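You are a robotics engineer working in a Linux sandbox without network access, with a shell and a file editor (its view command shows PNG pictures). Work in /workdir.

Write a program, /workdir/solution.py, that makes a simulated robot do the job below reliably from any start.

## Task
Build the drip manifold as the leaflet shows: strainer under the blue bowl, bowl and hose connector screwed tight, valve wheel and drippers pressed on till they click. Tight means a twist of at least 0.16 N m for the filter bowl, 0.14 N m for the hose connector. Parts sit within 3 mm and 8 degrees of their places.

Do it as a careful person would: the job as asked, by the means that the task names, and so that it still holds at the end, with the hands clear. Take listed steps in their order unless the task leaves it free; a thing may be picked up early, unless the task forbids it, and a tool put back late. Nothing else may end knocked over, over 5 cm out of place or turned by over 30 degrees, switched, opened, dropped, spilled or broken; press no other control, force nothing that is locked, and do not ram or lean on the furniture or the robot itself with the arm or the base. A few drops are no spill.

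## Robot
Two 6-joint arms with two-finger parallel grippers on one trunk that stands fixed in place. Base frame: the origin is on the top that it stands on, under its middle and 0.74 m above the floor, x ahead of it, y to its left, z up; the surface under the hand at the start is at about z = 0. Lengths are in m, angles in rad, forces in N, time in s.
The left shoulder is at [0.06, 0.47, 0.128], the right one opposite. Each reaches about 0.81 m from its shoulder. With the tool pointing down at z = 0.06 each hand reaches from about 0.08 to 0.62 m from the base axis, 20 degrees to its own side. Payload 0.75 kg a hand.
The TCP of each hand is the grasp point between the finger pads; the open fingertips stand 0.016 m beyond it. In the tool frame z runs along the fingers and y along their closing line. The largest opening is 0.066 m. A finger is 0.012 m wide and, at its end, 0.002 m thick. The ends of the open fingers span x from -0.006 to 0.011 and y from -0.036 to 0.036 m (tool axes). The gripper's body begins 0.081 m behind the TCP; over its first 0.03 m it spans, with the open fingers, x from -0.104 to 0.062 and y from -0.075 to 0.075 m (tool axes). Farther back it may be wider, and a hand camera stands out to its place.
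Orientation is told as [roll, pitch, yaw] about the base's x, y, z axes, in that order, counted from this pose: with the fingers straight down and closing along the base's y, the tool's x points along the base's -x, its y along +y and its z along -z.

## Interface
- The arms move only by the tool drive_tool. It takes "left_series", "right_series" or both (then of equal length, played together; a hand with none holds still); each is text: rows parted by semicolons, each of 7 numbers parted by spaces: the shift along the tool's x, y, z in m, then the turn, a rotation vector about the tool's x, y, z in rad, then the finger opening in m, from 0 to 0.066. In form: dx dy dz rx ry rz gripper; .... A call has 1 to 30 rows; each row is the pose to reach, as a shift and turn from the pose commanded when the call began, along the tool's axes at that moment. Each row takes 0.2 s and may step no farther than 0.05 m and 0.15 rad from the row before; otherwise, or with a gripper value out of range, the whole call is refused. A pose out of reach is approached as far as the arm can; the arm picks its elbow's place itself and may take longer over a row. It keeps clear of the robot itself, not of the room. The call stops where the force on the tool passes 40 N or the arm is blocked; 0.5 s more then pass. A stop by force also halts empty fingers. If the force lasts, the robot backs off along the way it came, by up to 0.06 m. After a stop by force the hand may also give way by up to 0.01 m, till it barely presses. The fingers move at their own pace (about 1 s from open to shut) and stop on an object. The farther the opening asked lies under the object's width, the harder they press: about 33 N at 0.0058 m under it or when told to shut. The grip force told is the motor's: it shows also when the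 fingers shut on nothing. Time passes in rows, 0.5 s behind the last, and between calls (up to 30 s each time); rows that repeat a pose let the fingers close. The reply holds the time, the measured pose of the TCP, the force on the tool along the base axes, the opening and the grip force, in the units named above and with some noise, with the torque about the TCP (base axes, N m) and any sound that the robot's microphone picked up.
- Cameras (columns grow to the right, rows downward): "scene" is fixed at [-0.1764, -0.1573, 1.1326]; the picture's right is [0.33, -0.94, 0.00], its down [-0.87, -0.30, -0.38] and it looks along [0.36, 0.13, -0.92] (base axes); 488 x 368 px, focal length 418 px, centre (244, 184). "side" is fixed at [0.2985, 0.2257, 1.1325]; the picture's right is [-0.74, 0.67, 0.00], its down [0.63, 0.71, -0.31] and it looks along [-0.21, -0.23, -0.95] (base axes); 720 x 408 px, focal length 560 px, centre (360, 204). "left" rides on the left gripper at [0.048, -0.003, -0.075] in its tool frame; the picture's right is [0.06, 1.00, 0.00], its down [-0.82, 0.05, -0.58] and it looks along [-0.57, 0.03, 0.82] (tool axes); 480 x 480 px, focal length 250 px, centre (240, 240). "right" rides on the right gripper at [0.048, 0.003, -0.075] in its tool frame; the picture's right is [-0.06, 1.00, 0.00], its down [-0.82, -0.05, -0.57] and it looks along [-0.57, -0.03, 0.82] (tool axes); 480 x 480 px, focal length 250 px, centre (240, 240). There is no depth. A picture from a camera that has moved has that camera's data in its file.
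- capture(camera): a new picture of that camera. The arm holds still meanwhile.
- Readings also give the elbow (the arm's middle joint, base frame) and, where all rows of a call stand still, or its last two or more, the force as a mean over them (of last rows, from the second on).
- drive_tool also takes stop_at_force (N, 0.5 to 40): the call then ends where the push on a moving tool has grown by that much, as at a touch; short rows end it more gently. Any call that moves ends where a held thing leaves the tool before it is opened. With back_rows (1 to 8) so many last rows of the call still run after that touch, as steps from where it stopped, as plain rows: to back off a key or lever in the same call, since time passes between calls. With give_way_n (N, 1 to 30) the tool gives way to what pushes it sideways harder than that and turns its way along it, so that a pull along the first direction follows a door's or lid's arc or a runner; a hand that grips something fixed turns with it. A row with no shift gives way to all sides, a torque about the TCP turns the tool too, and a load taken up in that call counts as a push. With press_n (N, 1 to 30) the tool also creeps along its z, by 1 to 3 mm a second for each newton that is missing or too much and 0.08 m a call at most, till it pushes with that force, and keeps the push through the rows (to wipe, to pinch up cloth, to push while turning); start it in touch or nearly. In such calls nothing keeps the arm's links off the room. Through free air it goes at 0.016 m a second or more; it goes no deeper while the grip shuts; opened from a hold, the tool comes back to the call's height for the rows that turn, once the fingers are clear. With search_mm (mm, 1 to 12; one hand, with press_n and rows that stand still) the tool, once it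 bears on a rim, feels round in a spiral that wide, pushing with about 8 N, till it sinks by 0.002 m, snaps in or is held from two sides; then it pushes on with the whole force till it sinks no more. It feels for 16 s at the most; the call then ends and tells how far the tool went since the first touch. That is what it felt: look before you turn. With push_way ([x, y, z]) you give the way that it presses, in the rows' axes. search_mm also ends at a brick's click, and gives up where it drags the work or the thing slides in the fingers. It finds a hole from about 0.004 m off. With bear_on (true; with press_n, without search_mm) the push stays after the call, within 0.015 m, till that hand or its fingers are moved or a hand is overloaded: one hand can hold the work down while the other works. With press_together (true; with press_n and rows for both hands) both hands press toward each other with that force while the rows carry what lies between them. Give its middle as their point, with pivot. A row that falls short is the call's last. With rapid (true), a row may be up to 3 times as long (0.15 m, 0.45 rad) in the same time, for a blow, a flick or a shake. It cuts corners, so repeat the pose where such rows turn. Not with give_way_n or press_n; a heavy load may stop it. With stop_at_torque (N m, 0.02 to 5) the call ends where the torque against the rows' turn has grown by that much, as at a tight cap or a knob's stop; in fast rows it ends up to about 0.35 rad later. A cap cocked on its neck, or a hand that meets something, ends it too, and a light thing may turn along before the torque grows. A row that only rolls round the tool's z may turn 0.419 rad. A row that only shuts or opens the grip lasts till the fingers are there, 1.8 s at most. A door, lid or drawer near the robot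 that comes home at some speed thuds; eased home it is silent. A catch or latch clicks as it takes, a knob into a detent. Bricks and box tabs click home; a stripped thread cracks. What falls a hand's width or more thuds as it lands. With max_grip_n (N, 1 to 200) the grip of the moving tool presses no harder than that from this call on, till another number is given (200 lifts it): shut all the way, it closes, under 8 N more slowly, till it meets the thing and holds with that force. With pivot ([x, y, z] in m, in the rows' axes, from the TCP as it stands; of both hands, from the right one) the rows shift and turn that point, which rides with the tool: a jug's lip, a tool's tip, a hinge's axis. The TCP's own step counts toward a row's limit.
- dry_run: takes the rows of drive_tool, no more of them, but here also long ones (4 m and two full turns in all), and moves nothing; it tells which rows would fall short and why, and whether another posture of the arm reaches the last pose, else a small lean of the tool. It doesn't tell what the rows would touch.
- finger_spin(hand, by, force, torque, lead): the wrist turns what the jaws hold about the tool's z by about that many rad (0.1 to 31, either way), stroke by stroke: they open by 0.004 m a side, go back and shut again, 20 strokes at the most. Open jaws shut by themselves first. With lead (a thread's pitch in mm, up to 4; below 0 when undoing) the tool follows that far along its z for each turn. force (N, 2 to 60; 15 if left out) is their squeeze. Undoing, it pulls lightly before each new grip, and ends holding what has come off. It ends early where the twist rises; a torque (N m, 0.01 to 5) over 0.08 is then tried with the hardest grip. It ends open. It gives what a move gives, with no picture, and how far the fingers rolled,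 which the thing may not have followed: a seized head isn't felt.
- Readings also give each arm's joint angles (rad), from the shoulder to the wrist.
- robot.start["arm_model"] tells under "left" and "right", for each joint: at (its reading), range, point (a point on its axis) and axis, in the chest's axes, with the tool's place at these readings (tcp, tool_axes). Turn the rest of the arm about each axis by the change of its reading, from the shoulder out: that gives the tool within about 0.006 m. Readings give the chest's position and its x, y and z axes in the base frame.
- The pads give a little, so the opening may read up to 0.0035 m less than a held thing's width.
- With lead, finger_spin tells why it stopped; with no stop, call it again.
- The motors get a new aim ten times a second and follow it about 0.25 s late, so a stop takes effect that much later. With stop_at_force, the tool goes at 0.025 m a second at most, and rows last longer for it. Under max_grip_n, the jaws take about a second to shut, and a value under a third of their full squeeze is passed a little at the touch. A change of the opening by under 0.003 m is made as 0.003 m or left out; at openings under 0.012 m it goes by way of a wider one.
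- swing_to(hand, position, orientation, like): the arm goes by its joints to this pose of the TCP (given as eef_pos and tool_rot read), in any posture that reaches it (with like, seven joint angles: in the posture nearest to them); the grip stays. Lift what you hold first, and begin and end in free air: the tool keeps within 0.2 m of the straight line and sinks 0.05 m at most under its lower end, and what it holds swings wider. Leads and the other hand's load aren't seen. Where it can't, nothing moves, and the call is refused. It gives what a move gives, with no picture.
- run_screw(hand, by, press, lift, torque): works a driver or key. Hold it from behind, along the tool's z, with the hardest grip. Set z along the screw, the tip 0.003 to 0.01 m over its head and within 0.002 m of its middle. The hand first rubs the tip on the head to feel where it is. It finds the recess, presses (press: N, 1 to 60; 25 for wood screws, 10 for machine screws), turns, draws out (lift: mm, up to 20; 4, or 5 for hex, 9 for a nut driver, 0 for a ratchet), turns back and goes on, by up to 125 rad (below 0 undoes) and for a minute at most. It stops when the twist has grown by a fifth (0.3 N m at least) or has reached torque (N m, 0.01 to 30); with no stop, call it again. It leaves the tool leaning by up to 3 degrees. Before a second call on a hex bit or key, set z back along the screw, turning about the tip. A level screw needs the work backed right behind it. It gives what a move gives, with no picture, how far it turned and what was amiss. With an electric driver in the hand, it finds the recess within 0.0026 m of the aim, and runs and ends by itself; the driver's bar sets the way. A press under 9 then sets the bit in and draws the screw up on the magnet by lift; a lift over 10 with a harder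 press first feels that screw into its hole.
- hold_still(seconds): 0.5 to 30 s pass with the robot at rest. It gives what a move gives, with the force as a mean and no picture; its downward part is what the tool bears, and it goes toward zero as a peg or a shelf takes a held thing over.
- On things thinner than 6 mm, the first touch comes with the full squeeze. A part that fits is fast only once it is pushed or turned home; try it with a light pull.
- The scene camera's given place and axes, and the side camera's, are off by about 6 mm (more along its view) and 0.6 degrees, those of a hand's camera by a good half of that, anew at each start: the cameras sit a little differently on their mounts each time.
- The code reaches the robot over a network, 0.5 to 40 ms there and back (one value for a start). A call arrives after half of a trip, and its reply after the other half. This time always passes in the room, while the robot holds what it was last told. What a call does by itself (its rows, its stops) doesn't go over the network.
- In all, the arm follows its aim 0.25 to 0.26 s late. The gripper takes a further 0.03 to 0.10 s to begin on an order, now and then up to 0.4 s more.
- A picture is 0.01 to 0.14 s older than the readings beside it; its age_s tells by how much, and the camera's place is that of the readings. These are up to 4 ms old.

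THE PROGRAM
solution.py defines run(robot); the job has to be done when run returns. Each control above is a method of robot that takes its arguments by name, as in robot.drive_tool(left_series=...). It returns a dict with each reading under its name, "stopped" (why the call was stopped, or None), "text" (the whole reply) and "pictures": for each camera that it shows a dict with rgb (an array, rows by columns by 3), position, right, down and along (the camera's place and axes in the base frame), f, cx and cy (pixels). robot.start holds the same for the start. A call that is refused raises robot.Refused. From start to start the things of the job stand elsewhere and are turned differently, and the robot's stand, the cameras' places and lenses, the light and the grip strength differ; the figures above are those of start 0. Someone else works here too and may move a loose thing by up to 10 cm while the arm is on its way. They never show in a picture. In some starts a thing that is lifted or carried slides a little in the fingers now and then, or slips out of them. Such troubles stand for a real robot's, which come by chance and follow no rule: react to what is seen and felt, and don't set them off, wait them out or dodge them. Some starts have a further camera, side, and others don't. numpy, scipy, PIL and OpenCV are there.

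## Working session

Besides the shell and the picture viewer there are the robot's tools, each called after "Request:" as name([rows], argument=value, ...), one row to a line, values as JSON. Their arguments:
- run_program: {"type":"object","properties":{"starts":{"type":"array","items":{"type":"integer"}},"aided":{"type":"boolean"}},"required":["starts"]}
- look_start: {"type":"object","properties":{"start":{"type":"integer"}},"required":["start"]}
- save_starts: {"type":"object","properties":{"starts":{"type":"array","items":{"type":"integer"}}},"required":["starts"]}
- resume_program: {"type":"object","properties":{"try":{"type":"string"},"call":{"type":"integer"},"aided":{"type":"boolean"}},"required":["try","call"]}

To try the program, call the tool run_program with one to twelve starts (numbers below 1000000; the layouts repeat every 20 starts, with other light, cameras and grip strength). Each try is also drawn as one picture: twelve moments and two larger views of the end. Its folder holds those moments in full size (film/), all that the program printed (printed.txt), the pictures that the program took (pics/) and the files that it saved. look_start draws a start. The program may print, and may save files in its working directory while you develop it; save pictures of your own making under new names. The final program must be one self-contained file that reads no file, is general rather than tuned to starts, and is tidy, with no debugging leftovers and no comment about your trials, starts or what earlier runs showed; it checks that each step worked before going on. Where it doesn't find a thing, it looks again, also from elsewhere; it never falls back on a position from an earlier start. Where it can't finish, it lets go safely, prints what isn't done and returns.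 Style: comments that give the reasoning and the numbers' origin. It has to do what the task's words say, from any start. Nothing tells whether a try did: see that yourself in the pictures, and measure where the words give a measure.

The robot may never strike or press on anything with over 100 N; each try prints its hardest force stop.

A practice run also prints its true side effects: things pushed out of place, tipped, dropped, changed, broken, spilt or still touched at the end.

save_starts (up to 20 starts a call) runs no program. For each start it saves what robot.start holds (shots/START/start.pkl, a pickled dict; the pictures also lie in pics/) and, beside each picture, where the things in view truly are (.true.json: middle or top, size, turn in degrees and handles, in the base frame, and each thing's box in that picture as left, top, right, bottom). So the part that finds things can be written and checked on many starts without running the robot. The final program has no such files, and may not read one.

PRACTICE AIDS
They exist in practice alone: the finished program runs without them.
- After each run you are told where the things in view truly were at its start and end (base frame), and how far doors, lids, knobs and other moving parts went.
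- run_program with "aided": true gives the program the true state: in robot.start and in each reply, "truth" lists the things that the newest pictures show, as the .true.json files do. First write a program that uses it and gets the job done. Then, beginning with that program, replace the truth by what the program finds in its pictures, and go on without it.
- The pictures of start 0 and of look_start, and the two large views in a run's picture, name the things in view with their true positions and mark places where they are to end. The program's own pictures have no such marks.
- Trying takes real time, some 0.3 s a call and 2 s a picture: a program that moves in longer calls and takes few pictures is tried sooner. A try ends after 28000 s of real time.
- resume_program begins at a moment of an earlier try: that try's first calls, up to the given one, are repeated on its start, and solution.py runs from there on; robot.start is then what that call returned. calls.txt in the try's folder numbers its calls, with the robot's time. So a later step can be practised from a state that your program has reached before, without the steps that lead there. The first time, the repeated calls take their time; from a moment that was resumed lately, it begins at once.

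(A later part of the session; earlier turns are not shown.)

```bash
cd /workdir && grep -n "DROP" runs/023_start300/log.txt; awk '/== valve wheel/{f=1} f' runs/023_start300/log.txt | grep -v "look \|hover\|dry " | cut -c1-230 | head -120
```

```text
33:  26   ## DROP [148.  195.5 136.4]
114: 129   ## DROP [152.  -88.1 171.5]
346: 345   ## DROP [ 57.2 162.4  88.9]
472: 401   ## DROP [136.7 138.5  91.1]
640: 466   ## DROP [302.1   6.3  67.8]
 113 == valve wheel loose
 115   go r [ 54.5 102.6  76.8] yaw -255 lean -9
 116   resting white ok=1 102 1.00 foot [ 54.1 105.1   9. ] axis [0. 0.] 
 118   resting white ok=1 108 1.00 foot [ 53.8 105.    9. ] axis [0. 0.] 
 123   jaws 0 -> 30.4 33.3
 123   gripped foot [ 2.2 -0.  21.3] axis [-8.5 -0. ]
 124 == valve wheel held
 127   jaws 41 -> 41.3 0.1
 129   jaws 0 -> 0.0 16.8
 129   ## DROP [152.  -88.1 171.5]
 129   ** SETBACK dropped
 130   jaws 0 -> 0.0 17.0
 131   jaws 45 -> 45.2 0.1
 131 == valve wheel loose
 132   go r [ 151.8 -249.6  289.7] yaw 89 lean 23
 133   leaflet (array([ 374.7, -140.1,    0. ]), np.float64(-94.5)) 0.004
 133   find white 9 None 
 133   find orange 0.12 foot [138.1 138.3   9. ] axis [0. 0.] up 1.00 [([0.14, 0.138, 0.03], 0, 86.0, [0.009, 0.051])]
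 133   find green 0.12 foot [ 57.7 158.5   9. ] axis [0. 0.] up 1.00 [([0.063, 0.209, 0.022], 0, 86.0, [0.009, 0.034]), ([0.06, 0.159, 0.022], 0, 86.0, [0.009, 0.034])]
 133   find green 0.12 foot [ 61.2 208.7   8.9] axis [0. 0.] up 1.00 [([0.063, 0.209, 0.022], 0, 86.0, [0.009, 0.034]), ([0.06, 0.159, 0.022], 0, 86.0, [0.009, 0.034])]
 133   find red 0.12 foot [ 64.9 258.3   8.9] axis [0. 0.] up 1.00 [([0.071, 0.308, 0.022], 0, 86.0, [0.009, 0.034]), ([0.067, 0.259, 0.022], 0, 86.0, [0.009, 0.034])]
 135   go r [153.5 -81.3 259.9] yaw -89 lean -0
 136   leaflet (array([ 375.1, -140.1,    0. ]), np.float64(-94.4)) 0.004
 136   find white 9 foot [  -2.1 -159.6   -0. ] axis [0. 0.] up 1.00 
 136 == valve wheel loose
 141   go r [  -4.5 -157.7   65.2] yaw -225 lean 0
 142   resting white ok=1 88 1.00 foot [  -2.6 -158.2   -0. ] axis [0. 0.] 
 144   resting white ok=1 108 1.00 foot [  -2.7 -158.5    0.1] axis [0. 0.] 
 148   jaws 0 -> 30.4 32.8
 148   gripped foot [ 1.4 -0.  20.3] axis [-0.1 -0. ]
 149 == valve wheel held
 153   go r [ 163.8 -149.7  169.3] yaw 67 lean -0
 154   held white ok=1 50 0.79 foot [ 1.4  0.  20.4] axis [-0.1  0. ] | seat foot [ 0.4  1.3 81.6] axis [0.7 0.2] [([0.165, -0.151, 0.158], 180, -38.0, [0.149, 0.167])]
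 156   held white ok=1 72 0.99 foot [ 1.4  0.  20.2] axis [-0.1  0. ] | seat foot [-0.5  0.7 21.4] axis [ 0.1 -0.1] [([0.164, -0.151, 0.098], 180, -38.0, [0.089, 0.107])]
 158   held white ok=1 69 1.00 foot [ 1.4  0.1 20.2] axis [-0.1 -0. ] | seat foot [-0.7  0.2 13.2] axis [ 0.6 -0.1] [([0.163, -0.151, 0.09], 180, -38.0, [0.08, 0.099])]
 159   push 0 foot [-0.5  0.2 10.4] axis [ 0.2 -0. ] F [-0.8 -2.4  8.4] tw -0.01 roll 0.119 lag 2 w 30.4
 159 == valve wheel started
 160   push 3 foot [-0.5  0.2 10.4] axis [ 0.2 -0.1] F [ 1.7  2.8 11.5] tw 0.01 roll 0.119 lag 2 w 30.4
 161   push 6 foot [-0.6  0.1 10.4] axis [ 0.2 -0.1] F [ 1.4  3.2 17.7] tw -0.01 roll 0.119 lag 2 w 30.4
 162   push 0 foot [-0.6  0.2 10.4] axis [ 0.2 -0.1] F [ 0.  -1.3 13. ] tw -0.00 roll 0.119 lag 2 w 30.4
 163   held white ok=1 68 0.99 foot [ 1.4  0.1 20.1] axis [-0.1 -0. ] | seat foot [-0.8  0.2 10.5] axis [ 0.2 -0. ] [([0.164, -0.151, 0.087], 180, -38.0, [0.078, 0.096])]
 163   ** SETBACK it has missed its seat
 164   jaws 0 -> 30.4 32.8
 165 == valve wheel held
 166   go r [ 162.3 -149.   168.1] yaw 67 lean 0
 167   held white ok=1 46 0.71 foot [ 0.7  0.  21.1] axis [-0.1  0. ] | seat foot [ 0.2 -0.1 79.9] axis [-0.4  0. ] [([0.164, -0.151, 0.157], 179, -38.0, [0.147, 0.166])]
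 169   held white ok=1 62 0.86 foot [ 0.7  0.1 20.9] axis [-0.1 -0. ] | seat foot [-2.  -2.9 24.9] axis [0.6 0.1] [([0.16, -0.15, 0.102], 180, -38.0, [0.093, 0.111])]
 174   held white ok=1 62 0.87 foot [ 0.7  0.2 20.9] axis [-0.1 -0. ] | seat foot [-0.6  0.3 11.6] axis [0.8 0.2] [([0.163, -0.152, 0.089], 179, -38.0, [0.08, 0.098])]
 175   push 0 foot [-0.1  0.3  9.9] axis [0.4 0.3] F [-1.  -1.3  6.9] tw -0.00 roll 0.112 lag 1 w 30.4
 175 == valve wheel started
 176   push 3 foot [-0.1  0.3  9.9] axis [0.4 0.3] F [ 0.7 -0.9  5.5] tw -0.01 roll 0.112 lag 11 w 30.4
 177   push 6 foot [-0.1  0.3  9.8] axis [ 0.4 -0.1] F [-0.2 -2.2  6.9] tw 0.01 roll 0.119 lag 5 w 30.4
 178   push 9 foot [-0.1  0.3  9.8] axis [ 0.4 -0.1] F [ 1.3 -0.9  8.2] tw -0.01 roll 0.119 lag 5 w 30.4
 179   push 12 foot [-0.1  0.3  9.8] axis [ 0.4 -0.1] F [ 0.5  0.9 11.4] tw -0.01 roll 0.119 lag 5 w 30.4
 180   push 15 foot [-0.1  0.3  9.8] axis [ 0.4 -0.1] F [ 0.4  0.6 13.5] tw 0.02 roll 0.119 lag 5 w 30.4
 181   push 18 foot [-0.1  0.3  9.8] axis [ 0.4 -0.1] F [ 1.7  5.8 18.2] tw 0.01 roll 0.120 lag 4 w 30.4
 182   push 0 foot [-0.1  0.3  9.8] axis [ 0.3 -0.2] F [ 1.9 -2.2  5.2] tw 0.00 roll 0.122 lag 1 w 30.4
 183   held white ok=1 64 0.90 foot [ 0.7  0.1 20.9] axis [-0.1 -0. ] | seat foot [-0.2  0.3  9.9] axis [ 0.3 -0.2] [([0.163, -0.152, 0.087], 180, -38.0, [0.078, 0.096])]
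 183   ** SETBACK it has missed its seat
 184   jaws 0 -> 30.4 33.1
 185 == valve wheel held
 186   go r [ 162.7 -150.7  166.4] yaw -233 lean -0
 187   held white ok=1 42 0.64 foot [ 1.3 -0.1 21.1] axis [-4.7  0.1] | seat foot [ 1.4  2.4 78.1] axis [-0.6 -1. ] [([0.166, -0.153, 0.155], 180, 22.0, [0.146, 0.164])]
 189   held white ok=1 52 0.78 foot [ 1.4 -0.2 21. ] axis [-4.8  0.1] | seat foot [-2.6  1.7 26.3] axis [-0.1 -0.6] [([0.166, -0.149, 0.103], 175, 22.0, [0.093, 0.114])]
 193   held white ok=1 58 0.87 foot [ 1.4 -0.2 20.9] axis [-4.8  0.1] | seat foot [ 0.1  0.9 13.5] axis [ 1. -0.] [([0.165, -0.153, 0.091], 175, 22.0, [0.08, 0.102])]
 194   push 0 foot [0.3 0.9 9.8] axis [0.4 0.1] F [-0.2 -1.   9.2] tw 0.00 roll -1.019 lag 1 w 30.4
 194 == valve wheel started
 195   push 3 foot [0.3 0.9 9.8] axis [0.4 0.1] F [ 0.1 -2.7  7. ] tw -0.02 roll -1.019 lag 7 w 30.4
 196   push 6 foot [0.3 0.9 9.8] axis [0.4 0.1] F [-0.2 -2.4  6.9] tw -0.00 roll -1.019 lag 7 w 30.4
 197   push 9 foot [0.4 0.9 9.7] axis [ 0.3 -0.2] F [ 0.2 -2.  10.1] tw -0.04 roll -1.011 lag -1 w 30.4
 198   push 12 foot [0.4 0.9 9.7] axis [ 0.3 -0.2] F [-0.3 -2.4 12.3] tw -0.03 roll -1.011 lag -5 w 30.4
 199   push 15 foot [0.4 0.9 9.7] axis [ 0.3 -0.2] F [ 0.7  0.7 14.9] tw 0.01 roll -1.011 lag -5 w 30.4
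 200   push 18 foot [0.3 0.8 9.8] axis [ 0.4 -0.1] F [ 1.2 -0.9 15.2] tw -0.02 roll -1.012 lag -3 w 30.4
 201   push 0 foot [0.4 0.8 9.7] axis [ 0.3 -0.1] F [-0.6 -1.2  5.6] tw -0.01 roll -1.012 lag -2 w 30.4
 202   held white ok=1 55 0.86 foot [ 1.4 -0.2 20.8] axis [-4.8  0.1] | seat foot [0.3 0.9 9.8] axis [ 0.3 -0.1] [([0.165, -0.153, 0.087], 175, 22.0, [0.077, 0.098])]
 202   ** SETBACK it has missed its seat
 203   jaws 0 -> 30.4 32.9
 204 == valve wheel held
 206   go r [ 159.7 -148.2  167.6] yaw 23 lean -5
 207   held white ok=1 61 0.90 foot [ 1.1 -0.2 21.2] axis [-4.8  0.1] | seat foot [-2.5 -1.4 78.6] axis [0.2 0.2] [([0.161, -0.149, 0.156], 176, -83.0, [0.146, 0.166])]
 209   held white ok=1 61 0.92 foot [ 1.2 -0.2 21.1] axis [-4.8  0.1] | seat foot [-2.7  0.3 24.5] axis [0.7 0.1] [([0.163, -0.149, 0.102], 176, -83.0, [0.091, 0.112])]
 211   held white ok=1 59 0.87 foot [ 1.2 -0.1 21.1] axis [-4.8  0.1] | seat foot [-1.3  1.3 13.2] axis [ 0.7 -0.3] [([0.164, -0.151, 0.09], 175, -83.0, [0.08, 0.101])]
 212   push 0 foot [-1.6  1.4 10. ] axis [ 0.3 -0.2] F [-1.4 -5.9 10. ] tw 0.04 roll 0.979 lag -1 w 30.4
 212 == valve wheel started
 213   push 3 foot [-1.6  1.4 10. ] axis [ 0.3 -0.2] F [ 0.5 -0.7  7.6] tw -0.06 roll 0.979 lag -5 w 30.4
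 214   push 6 foot [-1.6  1.4 10. ] axis [ 0.3 -0.2] F [-0.1 -0.8  8.5] tw -0.03 roll 0.979 lag -5 w 30.4
 215   push 9 foot [-1.5  1.3 10. ] axis [0.3 0.1] F [ 0.4  2.3 11.2] tw -0.06 roll 0.974 lag 1 w 30.4
 216   push 12 foot [-1.6  1.4  9.9] axis [0.3 0.1] F [ 1.   2.5 19.6] tw -0.02 roll 0.973 lag 5 w 30.4
 217   push 0 foot [-1.7  1.4  9.9] axis [ 0.4 -0. ] F [-0.2 -3.3  6.5] tw 0.01 roll 0.976 lag -2 w 30.4
 218   held white ok=1 58 0.85 foot [ 1.2 -0.2 21. ] axis [-4.8  0.1] | seat foot [-1.3  1.4 10. ] axis [ 0.3 -0. ] [([0.164, -0.151, 0.087], 176, -83.0, [0.077, 0.098])]
 218   ** SETBACK it has missed its seat
 219   jaws 0 -> 30.4 33.1
 220 == valve wheel held
 222   go r [ 164.4 -152.1  167.9] yaw -203 lean -5
 223   held white ok=1 37 0.59 foot [ 0.8 -0.2 21.7] axis [-4.9  0.1] | seat foot [ 0.7  3.  79. ] axis [0.3 0. ] [([0.167, -0.153, 0.156], 176, 52.0, [0.146, 0.167])]
 225   held white ok=1 46 0.68 foot [ 0.8 -0.2 21.7] axis [-4.9  0.1] | seat foot [-2.9  4.6 22.4] axis [ 0.4 -0.3] [([0.169, -0.15, 0.099], 176, 52.0, [0.089, 0.11])]
 229   held white ok=1 53 0.78 foot [ 0.7 -0.2 21.7] axis [-4.9  0.1] | seat foot [ 0.   3.4 13.9] axis [ 0.5 -0.6] [([0.167, -0.152, 0.091], 176, 52.0, [0.08, 0.101])]
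 230   push 0 foot [-0.2  1.8  9.3] axis [0.2 0.1] F [ 0.3 -2.   3. ] tw 0.00 roll -1.555 lag -2 w 30.4
 230 == valve wheel started
 231   push 3 foot [-0.2  1.8  9.3] axis [0.2 0.1] F [ 1.8 -0.2  5.8] tw -0.04 roll -1.555 lag -1 w 30.4
 232   push 6 foot [-0.2  1.8  9.3] axis [0.2 0.1] F [ 1.4  2.2 12.7] tw -0.02 roll -1.555 lag -1 w 30.4
 233   push 9 foot [-0.2  1.8  9.3] axis [0.2 0.1] F [ 1.3  1.3 13.2] tw -0.05 roll -1.555 lag -1 w 30.4
 234   push 12 foot [-0.3  1.8  9.2] axis [0.3 0.1] F [ 2.6  4.8 15.6] tw 0.01 roll -1.555 lag -1 w 30.4
 235   push 0 foot [-0.3  1.8  9.2] axis [0.3 0.1] F [0.6 0.2 9. ] tw 0.02 roll -1.555 lag -2 w 30.4
 236   held white ok=1 50 0.74 foot [ 0.7 -0.2 21.7] axis [-4.9  0.1] | seat foot [ 0.2  3.3 10.4] axis [ 0.1 -0.3] [([0.167, -0.152, 0.087], 176, 52.0, [0.077, 0.097])]
 236   ** SETBACK it has missed its seat
 237   jaws 0 -> 30.4 33.6
 238 == valve wheel held
 241   go r [ 160.7 -147.4  168.2] yaw -53 lean -5
 242   held white ok=1 56 0.82 foot [ 0.8 -0.1 21.4] axis [-4.9  0.1] | seat foot [-2.1 -0.5 78.7] axis [ 0.1 -0.2] [([0.162, -0.148, 0.156], 176, -158.0, [0.146, 0.167])]
 244   held white ok=1 48 0.72 foot [ 0.8 -0.1 21.4] axis [-4.9  0.1] | seat foot [ 0.5 -0.9 24. ] axis [ 0.5 -0.2] [([0.162, -0.151, 0.1], 176, -158.0, [0.09, 0.111])]
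 252   held white ok=1 52 0.75 foot [ 0.8 -0.2 21.3] axis [-4.9  0.1] | seat foot [ 0.1  0.6 13.7] axis [1.1 0.4] [([0.164, -0.151, 0.09], 177, -158.0, [0.08, 0.1])]
 253   push 0 foot [ 1.3  2.  10. ] axis [0.5 0.1] F [-2.4 -2.7  5.4] tw -0.04 roll 2.276 lag -0 w 30.4
 253 == valve wheel started
 254   push 3 foot [ 1.3  2.  10. ] axis [0.4 0.1] F [-0.9 -3.2  2.1] tw -0.01 roll 2.275 lag 4 w 30.4
 255   push 6 foot [ 1.3  2.  10. ] axis [0.4 0.1] F [-0.3 -0.9  3.9] tw -0.03 roll 2.275 lag 4 w 30.4
 256   push 9 foot [ 1.3  2.  10.1] axis [ 0.4 -0.1] F [ 1.  -0.9  4.9] tw -0.05 roll 2.279 lag 0 w 30.4
 257   push 12 foot [ 1.3  2.  10.1] axis [ 0.4 -0.1] F [-0.3  0.  10. ] tw 0.02 roll 2.279 lag 0 w 30.4
 258   push 15 foot [ 1.3  2.  10. ] axis [ 0.4 -0. ] F [ 1.   0.8 10.5] tw -0.06 roll 2.279 lag 1 w 30.4
 259   push 18 foot [ 1.3  2.  10. ] axis [ 0.4 -0. ] F [ 0.5  0.2 14. ] tw -0.01 roll 2.279 lag 1 w 30.4
```

```bash
cd /workdir && cat src/40_world.py src/25_finding.py
```

```text
# ----------------------------------------------------------------------------------------------
# What is known of the bench. One Kalman filter holds both arms' errors and the places of the
# manifold and the board; each hand picture that shows one of the two improves all of them.
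# ----------------------------------------------------------------------------------------------

class World:
    ROUGH = np.array([0.015, 0.015, 0.05])  # x, y and yaw of a thing found by its colours

    def __init__(self, robot):
        self.robot = robot
        self.arms = [Arm(robot, "left"), Arm(robot, "right")]
        self.manifold, self.board = self.fixtures = manifold_body(), board_body()
        self.leaflet, self.stand = leaflet_body(100), stand_body(self.arms)
        self.leaflet_doubt = 0.02  # as placed by a fixed camera
        self.parts = parts_in_order()
        self.scores = {}  # how well each large thing was seen when it was found
        self.wide_views = []
        self.bench_tones = {arm: [] for arm in self.arms}
        # Square root of the covariance: the arms' errors, then x, y and yaw of each fixture.
        self.spread = np.diag(np.r_[ARM_ERRORS, ARM_ERRORS, self.ROUGH, self.ROUGH])
        for arm in self.arms:
            self.find_mount(arm, robot.start["pictures"][arm.side])

    def find_mount(self, arm, picture):
        """The camera sits some mm off its given place; the fingers' outline in its picture tells where."""
        view = View(picture)
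        view.pose = inverse(arm.reading) @ view.pose
        spread = np.diag([0.0035, 0.003, 0.005, 0.004, 0.003, 0.004])
        fit = Fit(view, [view], spread, lambda: finger_outline(view, np.eye(4), arm.width), tries=3)
        arm.mount = view.pose
        return fit.matches()[1]

    def bodies(self, but=()):
        for arm in self.arms:
            if arm.held:
                arm.held.pose = arm.pose @ arm.held.in_hand
        for part in self.parts:
            if part.on_manifold is not None:
                part.pose = self.manifold.pose @ part.on_manifold
        return [body for body in (*self.fixtures, self.leaflet, self.stand, *self.parts)
                if body.pose is not None and body not in but]

    def ground(self, position):
        """The height of the bench, board or slab at a place."""
        for body in self.fixtures:
            half = body.boxes[0][1]
            if (np.abs((position - body.position) @ body.pose[:3, :2]) < half[:2]).all():
                return 2 * half[2]
        return 0.0

    # ------------------------------------------------------------------ the large things

    def find_large(self, view, bodies):
        for body in bodies:
            score, pose = find_large(view, body)
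            if score > max(self.scores.get(body, 0), 0.55):  # chance patterns score up to 0.55
                self.scores[body], body.pose = score, pose

    def loosen(self, fixture, doubt):
        """Allows for a fixture having moved by about so much."""
        first = 2 * len(ARM_ERRORS) + 3 * self.fixtures.index(fixture)
        extra = np.zeros(len(self.spread))
        extra[first:first + 3] = doubt * self.ROUGH / self.ROUGH[0]
        self.spread = np.linalg.cholesky(self.spread @ self.spread.T + np.diag(extra ** 2 + 1e-14))

    def fixed_views(self):
        cameras = [name for name in ("scene", "side") if name in self.robot.start["pictures"]]
        return [View(self.robot.capture(camera=name)["pictures"][name]) for name in cameras]

    def hand_view(self, arm):
        view = View(self.robot.capture(camera=arm.side)["pictures"][arm.side])
        tool = arm.modelled(arm.q)
        view.pose = tool @ arm.mount
        view.hide_fingers(tool, arm.width)
        view.bench_tones = self.bench_tones[arm]
        return view

    def look(self, arm):
        """Takes a hand picture and corrects the arm by it; view.located tells whether that worked.
        A fixture that is not where it was is looked for anew."""
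        view = self.hand_view(arm)
        astray = self.register(arm, view)
        if astray:
            before = [fixture.pose for fixture in self.fixtures], self.spread
            for fixture in astray:
                self.loosen(fixture, 0.015)
            if self.register(arm, view):
                for fixture in astray:
                    self.scores[fixture] = 0
                self.find_large(view, astray)
                if self.register(arm, view) and not view.located:
                    (self.manifold.pose, self.board.pose), self.spread = before
        return view

    def register(self, arm, view):
        """Fits the fixtures' outlines to a hand picture; returns those that are plainly elsewhere."""
        tool = arm.modelled(arm.q)
        view.pose = tool @ arm.mount
        n = len(ARM_ERRORS)
        own = self.arms.index(arm) * n + np.arange(n)
        # Twists of manifold, board and camera for each unknown of the filter and of this pose's play.
        effect = np.zeros((18, len(self.spread) + 6))
        effect[[0, 1, 5, 6, 7, 11], 2 * n + np.arange(6)] = 1
        for i, nudge in zip(own, 1e-5 * np.eye(n)):
            effect[12:, i] = twist_to(view.pose, arm.modelled(arm.q, arm.errors + nudge) @ arm.mount) / 1e-5
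        effect[12:, -6:] = np.eye(6)
        effect[12:15, -3:] = np.cross(np.eye(3), view.pose[:3, 3] - tool[:3, 3]).T
        spread = np.c_[effect[:, :-6] @ self.spread, effect[:, -6:] * PLAY]

        def predict():
            if arm.held:
                arm.held.pose = view.pose @ inverse(arm.mount) @ arm.held.in_hand
            return outline(view, self.fixtures, others)

        others = self.bodies(but=self.fixtures)
        fit = Fit(view, [*self.fixtures, view], spread, predict)
        astray = [fixture for i, fixture in enumerate(self.fixtures)
                  if (fit.edges.owner == i).sum() > 80 and fit.matches(i)[1] < 0.4]
        count, share = fit.matches()
        view.located = count >= 30 and share > 0.5
        if view.located:
            change = self.spread @ fit.values[:-6]
            for i, each in enumerate(self.arms):
                each.errors = each.errors + change[i * n:(i + 1) * n]
            self.spread = self.spread @ np.linalg.cholesky(fit.covariance[:-6, :-6])
            arm.bias = twist_to(arm.modelled(arm.q), view.pose @ inverse(arm.mount))
        else:
            fit.undo()
            arm.bias = np.zeros(6)
        return astray

    def see_leaflet(self, view):
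        """Where a located hand picture shows the sheet's edges, the hands may go nearer to it."""
        if view.located and self.leaflet.pose is not None:
            sheet, others = leaflet_body(1), self.bodies(but=[self.leaflet])
            sheet.pose = self.leaflet.pose
            spread = np.eye(6)[:, [0, 1, 5]] * self.ROUGH
            count, share = Fit(view, [sheet], spread, lambda: outline(view, [sheet], others)).matches()
            if count >= 25 and share > 0.6:
                self.leaflet.pose, self.leaflet_doubt = sheet.pose, 0.004

    # ------------------------------------------------------------------ the parts

    def fit_part(self, view, part, spread, felt=False):
        """Fits a part's outline; the fit is kept only if enough of its edges and its colour are there.
        The blue bowl on the blue bench shows barely half of its edges, and glare may hide a colour;
        one that the fingers feel needs none if its edges are good."""
        others = self.bodies(but=[part])
        fit = Fit(view, [part], spread, lambda: outline(view, [part], others, 0.0012))
        count, share = fit.matches()
        colour = max(colour_share(view, part, others) or 0, 0.2 * felt)
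        fit.accepted = count >= 12 and share > 0.35 and colour > 0.1 and share + min(colour, 0.6) > 0.98
        fit.quality = fit.accepted * (share + 0.15 * (part.colour == "blue"))
        if not fit.accepted:
            fit.undo()
        return fit

    def see_resting(self, view, part):
        """A standing part can only have shifted; any other may also have turned and dipped."""
        spread = np.eye(6)[:, :3] * (0.004, 0.004, 0.002 if 0.3 < part.axis[2] < 0.98 else 0.0004)
        if abs(part.axis[2]) < 0.98:
            lever, across = -part.axis * part.body_height / 2, unit(np.cross(UP, part.axis))
            spread = np.c_[spread, 0.25 * np.r_[np.cross(UP, lever), UP], 0.1 * np.r_[np.cross(across, lever), across]]
        return self.fit_part(view, part, spread)

    def see_held(self, view, arm):
        """Between the pads a part can slide and swing, but hardly shift or lean toward one of them.

        One picture tells little of a shift along the line of sight. So the part is taken to sit as it
        was gripped, or to have slid up or down, unless a swing or a shift forward fits plainly better."""
        part, tool = arm.held, arm.pose
        (x, y, _), found = tool[:3, :3].T, []
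        for forward, upward, swing in ((0.0004, 0.002, 0.02), (0.0004, 0.005, 0.15), (0.003, 0.005, 0.15)):
            part.in_hand = part.gripped
            lever = placed(tool, part.in_hand[:3, 3]) - placed(tool, PINCH)
            spread = np.c_[np.r_[x, 0 * x] * forward, np.r_[y, 0 * y] * 0.0005, np.r_[UP, 0 * UP] * upward,
                           np.r_[np.cross(y, lever), y] * swing, np.r_[np.cross(x, lever), x] * 0.015]
            self.bodies()
            fit = self.fit_part(view, part, spread, felt=True)
            found.append((fit.quality - 0.15 * len(found), fit, inverse(tool) @ part.pose))
            if found[-1][0] > 0.8:
                break
        _, fit, part.in_hand = max(found, key=lambda entry: entry[0])
        if fit is not found[0][1]:
            part.gripped = part.in_hand
        return fit

    def see_seated(self, view, part):
        """On its seat a part may stand higher or lower, and a little aslant."""
        part.on_manifold = frame(np.r_[part.seat[:2], max(part.on_manifold[2, 3], part.seat[2])])
        self.bodies()
        fit = self.fit_part(view, part, np.eye(6)[:, :5] * (0.0005, 0.0005, 0.003, 0.03, 0.03))
        part.on_manifold = inverse(self.manifold.pose) @ part.pose
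        return fit

    def guesses(self, view, part):
        """Poses in which a part may rest at the patches of its colour, or lean on its own seat."""
        for blob in blobs(view, part, self.bodies(but=[part])):
            for pose in resting_poses(view, part, *blob):
                yield shifted(pose, (self.ground(pose[:3, 3]) - blob[2]) * UP)
        if part.starts and view.located:
            for tilt, yaw in np.mgrid[0.3:0.7:0.3, 0:6:np.pi / 4].reshape(2, -1).T:
                yield self.manifold.pose @ frame(part.seat + 0.7 * part.depth * UP, turn(yaw * UP) @ turn((0, tilt, 0)))

    def belief(self, view, part):
        """Fits a part from a guess at its pose, and tells how far that is to be believed: 0 for not at all.
        Parts stand unless they have fallen, so any other pose has to be wholly in view and to fit better."""
        stands = part.upright
        fit = self.see_resting(view, part)
        whole = view.shows(part_balls(part, part.pose)[:, :3]).all() and fit.matches()[0] > 3 * part.radius / MM
        margin = fit.quality - (0.5 if stands else 0.72 if whole else np.inf)
        covered = cover(view, part, shows_stuff(view, part.colour))
        return margin + covered / 2 if margin > 0 and covered > 0.25 else 0

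    def find_part(self, view, part, within=np.inf, least=0.0):
        """Looks for a part all over a picture, or so near to where it was; returns whether it is found."""
        before, best = part.pose, None
        for pose in [before, *self.guesses(view, part)]:
            if pose is not None and (before is None or np.linalg.norm((pose - before)[:3, 3]) < within):
                part.pose = pose
                belief = self.on_bench(view, part) and self.belief(view, part)
                if belief > least:  # where two poses look alike, the known one stays
                    least, best = belief + 0.04 * (pose is before), part.pose
        part.pose = before if best is None else best
        return best is not None

    def find_missing(self, view, part):
        if part.starts and view.located:
            part.on_manifold = frame(part.seat + part.depth / 2 * UP)
            if self.see_seated(view, part).quality > 0.6:
                part.state = "started"
                return
            part.pose = part.on_manifold = None
        self.find_part(view, part)

    def review_parts(self, view, but=None):
        """Checks on the loose parts that a picture should show and looks for all that are missing. One
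        that was out of sight may have been moved into it."""
        unseen = [part for part in self.parts if part.state == "loose" and part is not but]
        for part in list(unseen):
            if part.pose is not None and np.linalg.norm(part.position - view.pose[:3, 3]) < 0.45:
                share = colour_share(view, part, self.bodies(but=[part]))
                if self.see_resting(view, part).accepted or share is not None and share > 0.25:
                    unseen.remove(part)
                elif share is not None:
                    part.lose()
        for part in sorted(unseen, key=lambda part: part.pose is not None):
            if part.pose is None:
                self.find_missing(view, part)
            elif view.located:
                self.find_part(view, part, within=0.12, least=0.6)

    def on_bench(self, view, part):
        """Whether the picture shows bench, board or slab round a part, and not floor or wall."""
        angle = np.arange(16) * np.pi / 8
        ring = part.middle * (1, 1, 0) + 0.045 * np.c_[np.cos(angle), np.sin(angle), 0 * angle]
        u, v = view.pixels(ring[view.shows(ring)]).round().astype(int).T
        return self.ground(part.position) > 0.005 or shows_stuff(view, "bench")[v, u].sum() >= 0.25 * len(u)

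    def bare_bench(self, position, radius):
        """Whether wide pictures have shown the bench's own colour, or a known thing, all round a place."""
        angle = np.arange(12) * np.pi / 6
        points = position * (1, 1, 0) + radius * np.c_[np.cos(angle), np.sin(angle), 0 * angle]
        bare = np.zeros(len(points), bool)
        for view, mask in self.wide_views:
            seen = view.shows(points)
            u, v = view.pixels(points[seen]).round().astype(int).T
            bare[seen] |= mask[v, u]
        things = solids([*self.fixtures, self.stand])
        return all(gap_to_solids(np.r_[point, 0.017][None], *things, bench=False) < 0 for point in points[~bare])

    def other(self, arm):
        return self.arms[1 - self.arms.index(arm)]


# ----------------------------------------------------------------------------------------------
# Finding things anywhere in a picture, roughly, by their colours.
# ----------------------------------------------------------------------------------------------

# Blueness, greenness and lightness (logarithms of ratios) beside the bench's own, and their spreads,
# as sampled in pictures of all cameras.
TONES = dict(bench=((0, 0, -0.1), (0.12, 0.06, 0.45)), slab=((-0.32, 0, 0.05), (0.1, 0.06, 0.28)),
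             black=((-0.25, 0, -0.8), (0.13, 0.06, 0.38)), valve=((-0.25, 0, 0.1), (0.15, 0.15, 0.3)),
             wood=((-0.68, 0.08, 0.1), (0.17, 0.055, 0.4)), white=((-0.33, 0, 0.4), (0.1, 0.06, 0.18)))
# Outlines round the sampled blueness and greenness of each colour, in hundredths. Glare washes a
# colour out toward grey at (-31, 0), so they are wedges that point there.
HUES = dict(green=[(-38, 11), (-10, 11), (30, 100), (-100, 100), (-85, 42)],
            yellow=[(-78, 18), (-78, 27), (-200, 75), (-200, 41), (-118, 18)],
            orange=[(-62, 0), (-200, 39), (-200, -22), (-62, -6)],
            red=[(-48, -8), (-200, -35), (-200, -100), (-100, -70), (-38, -14)],
            blue=[(11, -18), (11, 14), (100, 25), (100, -18)],
            white=[(-19, -7), (-19, 4), (-38, 4), (-42, 1), (-52, 1), (-52, -4)],
            bench=[(-17, -6), (-17, 6), (13, 6), (13, -6)])


def tones(view):
    """The picture's tones beside the bench's, which is the bluest large area in front of the robot. From
    close by the bowl may be larger, so there the bench has to be as blue as this camera saw it from above."""
    if view.tones is None:
        red, green, blue = np.log(view.smooth + DARK).transpose(2, 0, 1)
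        tone = np.dstack([blue - red, green - (red + blue) / 2, (red + green + blue) / 3])
        points = np.mgrid[-0.05:0.4:0.01, -0.4:0.4:0.01, 0:1].reshape(3, -1).T
        u, v = view.pixels(points[view.shows(points)]).round().astype(int).T
        from_above = view.pose[2, 3] > 0.3
        bench, within = np.array([0.33, 0.02, 5.1]), 0.25  # no camera's cast is stronger
        if view.bench_tones and not from_above:
            bench, within = np.median(view.bench_tones, 0), 0.05
        sample = tone[v, u][np.abs(tone[v, u, 0] - bench[0]) < within]
        if len(sample) > 30:
            bench = np.median(sample[sample[:, 0] >= np.median(sample[:, 0])], 0)
            if from_above:
                view.bench_tones.append(bench)
        view.tones = (tone - bench).astype(np.float32)
    return view.tones


def unlikeness(tone, stuff):
    middle, spread = np.float32(TONES[stuff])
    return (((tone - middle) / spread) ** 2).sum(-1)


def shows_stuff(view, stuff):
    """The pixels that have this stuff's colour. White differs from black only by its lightness."""
    if stuff not in view.masks:
        table, corner = np.zeros((201, 301), np.uint8), np.array([-200, -100])
        cv2.fillPoly(table, [np.int32(HUES[stuff] - corner)], 1)
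        index = np.clip((100 * tones(view)[..., :2]).round().astype(int) - corner, 0, (300, 200))
        light = tones(view)[..., 2] > (-0.2 if stuff == "white" else -np.inf)
        view.masks[stuff] = (table[index[..., 1], index[..., 0]] > 0) & light & (view.hidden == 0)
    return view.masks[stuff]


def border(body, grow):
    """Points round the top face of a body's first box, so much outside (or inside) its edge."""
    middle, half, _ = body.boxes[0]
    u, v = np.linspace(-1, 1, 10), np.linspace(-1, 1, 6)
    ring = [(a, s) for a in u for s in (-1, 1)] + [(s, b) for b in v for s in (-1, 1)]
    return middle + np.c_[ring * (half[:2] + grow), np.full(len(ring), half[2])]


def landmarks(body):
    """Groups of points of a large thing, each with the tone that it should show."""
    stuff = dict(manifold="slab", board="wood", leaflet="white")[body.name]
    groups = [(stuff, border(body, -0.008)), ("bench", border(body, 0.012))]
    if body.name == "manifold":  # the light valve and the wide dark filter head tell its ends apart
        ring = np.c_[np.cos(np.arange(8) * np.pi / 4), np.sin(np.arange(8) * np.pi / 4), np.zeros(8)]
        pipe = [(u, 0, 52) for u in (-160, -145, -60, -50, 10, 30, 50, 70, 115, 135, 155)]
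        groups += [("black", MM * np.array(pipe)), ("valve", MM * (9 * ring + (VALVE, 0, 62))),
                   ("black", MM * (17 * ring + (FILTER, 0, 60)))]
    return groups


def find_large(view, body):
    """Where on the bench the body's landmarks fit the view best, and how well (0 to 1): a swarm of
    guesses at x, y and yaw, of which the best are scattered ever less."""
    rng = np.random.default_rng(0)
    groups = [(np.exp(-0.4 * unlikeness(tones(view), stuff)), placed(body.rest, points))
              for stuff, points in landmarks(body)]
    swarm = rng.uniform((-0.6, -0.55, -np.pi), (0.65, 0.55, np.pi), (30000, 3))
    swarm = swarm[view.shows(swarm * (1, 1, 0), -60)]
    if len(swarm) < 100:
        return 0.0, None
    distance = np.linalg.norm(swarm[:, :2].mean(0) - view.pose[:2, 3]) + view.pose[2, 3]
    for blur in (0.012, 0.008, 0.005, 0.003, 0.002, 0.001):
        cos, sin = np.cos(swarm[:, 2:]), np.sin(swarm[:, 2:])
        score = np.ones(len(swarm))
        for like, (x, y, z) in ((like, points.T) for like, points in groups):
            points = np.dstack([swarm[:, :1] + cos * x - sin * y, swarm[:, 1:2] + sin * x + cos * y, 0 * cos + z])
            soft = cv2.GaussianBlur(np.where(view.hidden, 0.3, like), (0, 0), blur * view.focal / distance)
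            seen = cv2.remap(soft, view.pixels(points).astype(np.float32), None, cv2.INTER_LINEAR, borderValue=0.3)
            score *= seen.mean(1)
        if body.name == "leaflet":  # it is set up to be read from the robot's place
            score *= swarm[:, 1] * cos[:, 0] > swarm[:, 0] * sin[:, 0]
        best = swarm[np.argsort(-score)[:150]]
        scatter = rng.standard_normal((3000, 3)) * blur * (1.5, 1.5, 10) * rng.random((3000, 1))
        scatter[::4, 2] += np.pi
        swarm = np.vstack([best, np.tile(best, (20, 1)) + scatter])
    x, y, yaw = best[0]
    return score.max() ** (1 / len(groups)), frame((x, y, 0), turn(yaw * UP)) @ body.rest


def silhouette(view, part, others=()):
    """A grid of pixels round a part, and at which of them its own colour should show."""
    size = 1.3 * np.hypot(part.radius, part.height / 2) * view.focal / max(view.local(part.middle)[2], 0.03)
    pixels = (view.pixels(part.middle) + size * np.mgrid[-1:1:30j, -1:1:30j].reshape(2, -1).T).round().astype(int)
    pixels = pixels[((pixels >= 0) & (pixels < view.rgb.shape[1::-1])).all(1)]
    pixels = pixels[view.hidden[pixels[:, 1], pixels[:, 0]] == 0]
    _, stuff, owner = cast(view.pose[:3, 3], view.rays(pixels), *solids([part, *others]))
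    return pixels, (owner == 0) & (stuff == STUFF[part.colour])


def colour_share(view, part, others):
    """What share of the part shows its colour where it is thought to be; None if it is out of sight."""
    pixels, own = silhouette(view, part, others)
    if own.sum() < 40 or not view.shows(part.middle, -10):
        return None
    return shows_stuff(view, part.colour)[pixels[own, 1], pixels[own, 0]].mean()


def cover(view, part, patch):
    """How well a part and a patch of its colour cover each other, from 0 to 1."""
    pixels, own = silhouette(view, part)
    shown = patch[pixels[:, 1], pixels[:, 0]]
    return (own & shown).sum() / max((own | shown).sum(), 1)


def blobs(view, part, others):
    """Patches of a part's colour and size that the other things do not explain, each as a mask, its
    middle pixel and the height of what lies under it."""
    mask = cv2.morphologyEx(shows_stuff(view, part.colour).astype(np.uint8), cv2.MORPH_OPEN, np.ones((3, 3)))
    eye, (v, u) = view.pose[:3, 3], np.nonzero(mask[::3, ::3])
    if not len(u):
        return
    rays = view.rays(3.0 * np.c_[u, v])
    distance, stuff, owner = (np.concatenate(column) for column in zip(*(
        cast(eye, rays[i:i + 2000], *solids(others)) for i in range(0, len(rays), 2000))))
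    like = [STUFF[part.colour], STUFF["white"]] + [STUFF[name] for name in (
        ("slab", "valve", "steel", "barb", "black", "mesh") if part.colour == "white" else ("brass",))]
    explained = np.zeros_like(mask)
    explained[3 * v, 3 * u] = np.isin(stuff, like) | (distance > 1.5 * eye[2] + 0.25)
    mask[cv2.dilate(explained, np.ones((7, 7))) > 0] = 0
    join = int(0.014 * view.focal / eye[2]) if part.colour == "yellow" else 2  # across the strainer's mesh
    count, labels = cv2.connectedComponents(cv2.dilate(mask, np.ones((join + 1, join + 1))))
    for label in range(1, count):
        patch = (labels == label) & (mask > 0)
        middle = np.mean(np.nonzero(patch), 1)[::-1]
        ray = view.rays(middle[None])
        depth = cast(eye, ray, *solids([body for body in others if body.boxes]))[0][0]
        area = patch.sum() * (depth / view.focal) ** 2
        if 0.25 < area / (np.pi * part.radius ** 2) < 7 and patch.sum() > 8:
            yield patch, middle, (eye + depth * ray[0])[2]


def resting_poses(view, part, patch, middle, ground):
    """The likeliest ways in which the part rests at a patch: standing, and the three others that cover
    the patch best. Of a standing part only the top may show its colour."""
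    ways = [(np.eye(3), part.height / 2)]
    if part.body_height > 0.9 * part.height:  # it has a flat top to stand on
        ways.append((turn((np.pi, 0, 0)), part.height / 2))
    ways += [(turn(yaw * UP) @ turn((0, np.pi / 2, 0)), part.radius) for yaw in np.arange(16) * np.pi / 8]
    part, found = copy.copy(part), []
    for axes, height in ways:
        aim = middle
        for _ in range(2):  # the second time with its own middle pixel on the patch's
            part.pose = frame(view.on_level(aim, ground + height) - axes[:, 2] * part.height / 2, axes)
            pixels, own = silhouette(view, part)
            aim = aim + middle - pixels[own].mean(0) if own.any() else aim
        found.append((cover(view, part, patch), part.pose))
    poses = [found[0][1]] + [pose for _, pose in sorted(found[1:], key=lambda entry: -entry[0])[:3]]
    by_top = frame(view.on_level(middle, ground + part.height - 0.004) * (1, 1, 0) + ground * UP)
    return poses + [by_top] * bool(np.linalg.norm(by_top - poses[0]) > 0.005)
```

```bash
cd /workdir && F='look \|hover\|dry \|leaflet\|find red\|find blue'; sed -n 346,400p runs/023_start300/log.txt | grep -v "$F" | cut -c1-170 | head -48; echo ......; sed -n 472,520p runs/023_start300/log.txt | grep -v "$F\|find green" | cut -c1-170 | head -36
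```

```text
 345   ## DROP [ 57.2 162.4  88.9]
 345   ** SETBACK dropped
 346   jaws 0 -> 0.0 26.3
 347   jaws 34 -> 34.0 0.0
 348 == green dripper loose
 349   go l [ 80.2 249.9 289.4] yaw -89 lean 23
 350   find green 9 foot [ 58.6 187.2   9. ] axis [0. 0.] up 1.00 
 350   find white 0.12 foot [ 287.1 -145.7    0.1] axis [0. 0.] up 1.00 [([0.287, -0.145, 0.009], 180, -105.0, [0.0, 0.018])]
 350 == green dripper loose
 352   go l [ 58.2 185.8  80. ] yaw -90 lean -0
 353   resting green ok=1 30 0.48 foot [ 58.9 186.7   9. ] axis [0. 0.] 
 353   find green 0.07 foot [ 52.9 181.3  19.3] axis [39.2 41.7] up -0.05 [([0.063, 0.209, 0.022], 0, 86.0, [0.009, 0.034]), ([0.063, 0.19, 0.019], 90, -42.0, [0.006, 0.0
 353   ** SETBACK it does not lie as it seemed
 354 == green dripper loose
 355   go l [ 62.4 188.4  84.5] yaw -133 lean -26
 356   resting green ok=1 69 0.88 foot [ 52.9 181.5  19.2] axis [38.1 42.7] 
 356   find green 0.07 foot [ 52.9 181.6  18.9] axis [38.1 42.8] up -0.01 [([0.063, 0.209, 0.022], 0, 86.0, [0.009, 0.034]), ([0.063, 0.19, 0.019], 90, -42.0, [0.006, 0.0
 358   resting green ok=1 63 0.91 foot [ 52.4 181.9  18.9] axis [39.1 41.8] 
 358   find green 0.07 foot [ 52.3 181.7  18.6] axis [38.6 42.3] up 0.03 [([0.063, 0.209, 0.022], 0, 86.0, [0.009, 0.034]), ([0.063, 0.19, 0.019], 90, -42.0, [0.006, 0.03
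 361   jaws 0 -> 18.2 33.0
 361   gripped foot [-6.4  0.  18.1] axis [51.  0.]
 362 == green dripper held
 362   ** SETBACK there is no free place to put it down
 363   jaws 0 -> 18.2 33.2
 364 == green dripper held
 364   ** SETBACK there is no free place to put it down
 365   jaws 0 -> 18.2 32.7
 366    !! the left upper arm leant on something, up to 45 N | hardest press of base, trunk or arm so far: 45 N | stopped in row 4 (left hand): the arm was blocked (upper
 366 == green dripper held
 366   ** SETBACK there is no free place to put it down
 367    !! hardest press of base, trunk or arm so far: 45 N
 367   jaws 0 -> 18.2 33.0
 368    !! the left upper arm leant on something, up to 46 N | hardest press of base, trunk or arm so far: 46 N | stopped in row 4 (left hand): the arm was blocked (upper
 368 == green dripper held
 368   ** SETBACK there is no free place to put it down
 369    !! hardest press of base, trunk or arm so far: 46 N
 369   jaws 0 -> 18.2 32.9
 370    !! the left upper arm leant on something, up to 27 N | hardest press of base, trunk or arm so far: 46 N
 370 == green dripper held
 370   ** SETBACK there is no free place to put it down
 371    !! the left upper arm leant on something, up to 38 N | hardest press of base, trunk or arm so far: 46 N
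 371   jaws 0 -> 18.2 33.1
 371 == green dripper held
 371   ** SETBACK there is no free place to put it down
 372    !! the left upper arm leant on something, up to 38 N | hardest press of base, trunk or arm so far: 46 N
 372   jaws 0 -> 18.2 32.6
 372 == green dripper held
 372   ** SETBACK there is no free place to put it down
......
 401   ## DROP [136.7 138.5  91.1]
 401   ** SETBACK dropped
 402    !! hardest press of base, trunk or arm so far: 46 N
 402   jaws 0 -> 0.0 26.2
 403    !! hardest press of base, trunk or arm so far: 46 N
 403   jaws 47 -> 47.5 0.1
 404    !! hardest press of base, trunk or arm so far: 46 N
 404 == hose connector loose
 405    !! hardest press of base, trunk or arm so far: 46 N
 405   go l [136.7 247.8 290.1] yaw -89 lean 23
 406   find orange 9 foot [ 89.3 104.1   9. ] axis [0. 0.] up 1.00 
 406   find white 0.12 foot [ 286.4 -145.9    0.1] axis [0. 0.] up 1.00 [([0.287, -0.145, 0.009], 180, -105.0, [0.0, 0.018])]
 406 == hose connector loose
 407    !! hardest press of base, trunk or arm so far: 46 N
 408    !! hardest press of base, trunk or arm so far: 46 N
 408   go l [ 89.4 103.2  96.7] yaw -90 lean -0
 409   resting orange ok=1 51 0.57 foot [ 93.  107.7   9. ] axis [0. 0.] 
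 409   find orange 0.07 foot [ 93.  107.7   9. ] axis [0. 0.] up 1.00 [([0.087, 0.103, 0.024], 109, 134.0, [-0.005, 0.052])]
 410    !! hardest press of base, trunk or arm so far: 46 N
 411   resting orange ok=1 54 0.44 foot [ 91.8 105.    9. ] axis [0. 0.] 
 411   find orange 0.07 foot [102.9 115.1  27.2] axis [-47.6 -29.3] up -0.22 [([0.087, 0.103, 0.024], 109, 134.0, [-0.005, 0.052])]
 411   ** SETBACK it does not lie as it seemed
 412    !! hardest press of base, trunk or arm so far: 46 N
 412 == hose connector loose
 413    !! hardest press of base, trunk or arm so far: 46 N
 414    !! hardest press of base, trunk or arm so far: 46 N
 414   go l [ 94.1 109.2 104. ] yaw 31 lean -8
 415   resting orange ok=1 110 0.87 foot [102.  115.6  27.7] axis [-45.9 -30.4] 
 415   find orange 0.042 foot [101.9 115.6  27.7] axis [-45.8 -30.4] up -0.28 [([0.087, 0.103, 0.024], 109, 134.0, [-0.005, 0.052])]
 416    !! hardest press of base, trunk or arm so far: 46 N
 417   resting orange ok=1 109 0.78 foot [101.6 116.8  27.4] axis [-45.1 -32.5] 
 417   find orange 0.042 foot [101.6 116.8  27.4] axis [-45.2 -32.5] up -0.24 [([0.087, 0.103, 0.024], 109, 134.0, [-0.005, 0.052])]
 418    !! hardest press of base, trunk or arm so far: 46 N
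 419    !! hardest press of base, trunk or arm so far: 46 N
 420    !! hardest press of base, trunk or arm so far: 46 N
 421    !! hardest press of base, trunk or arm so far: 46 N
```

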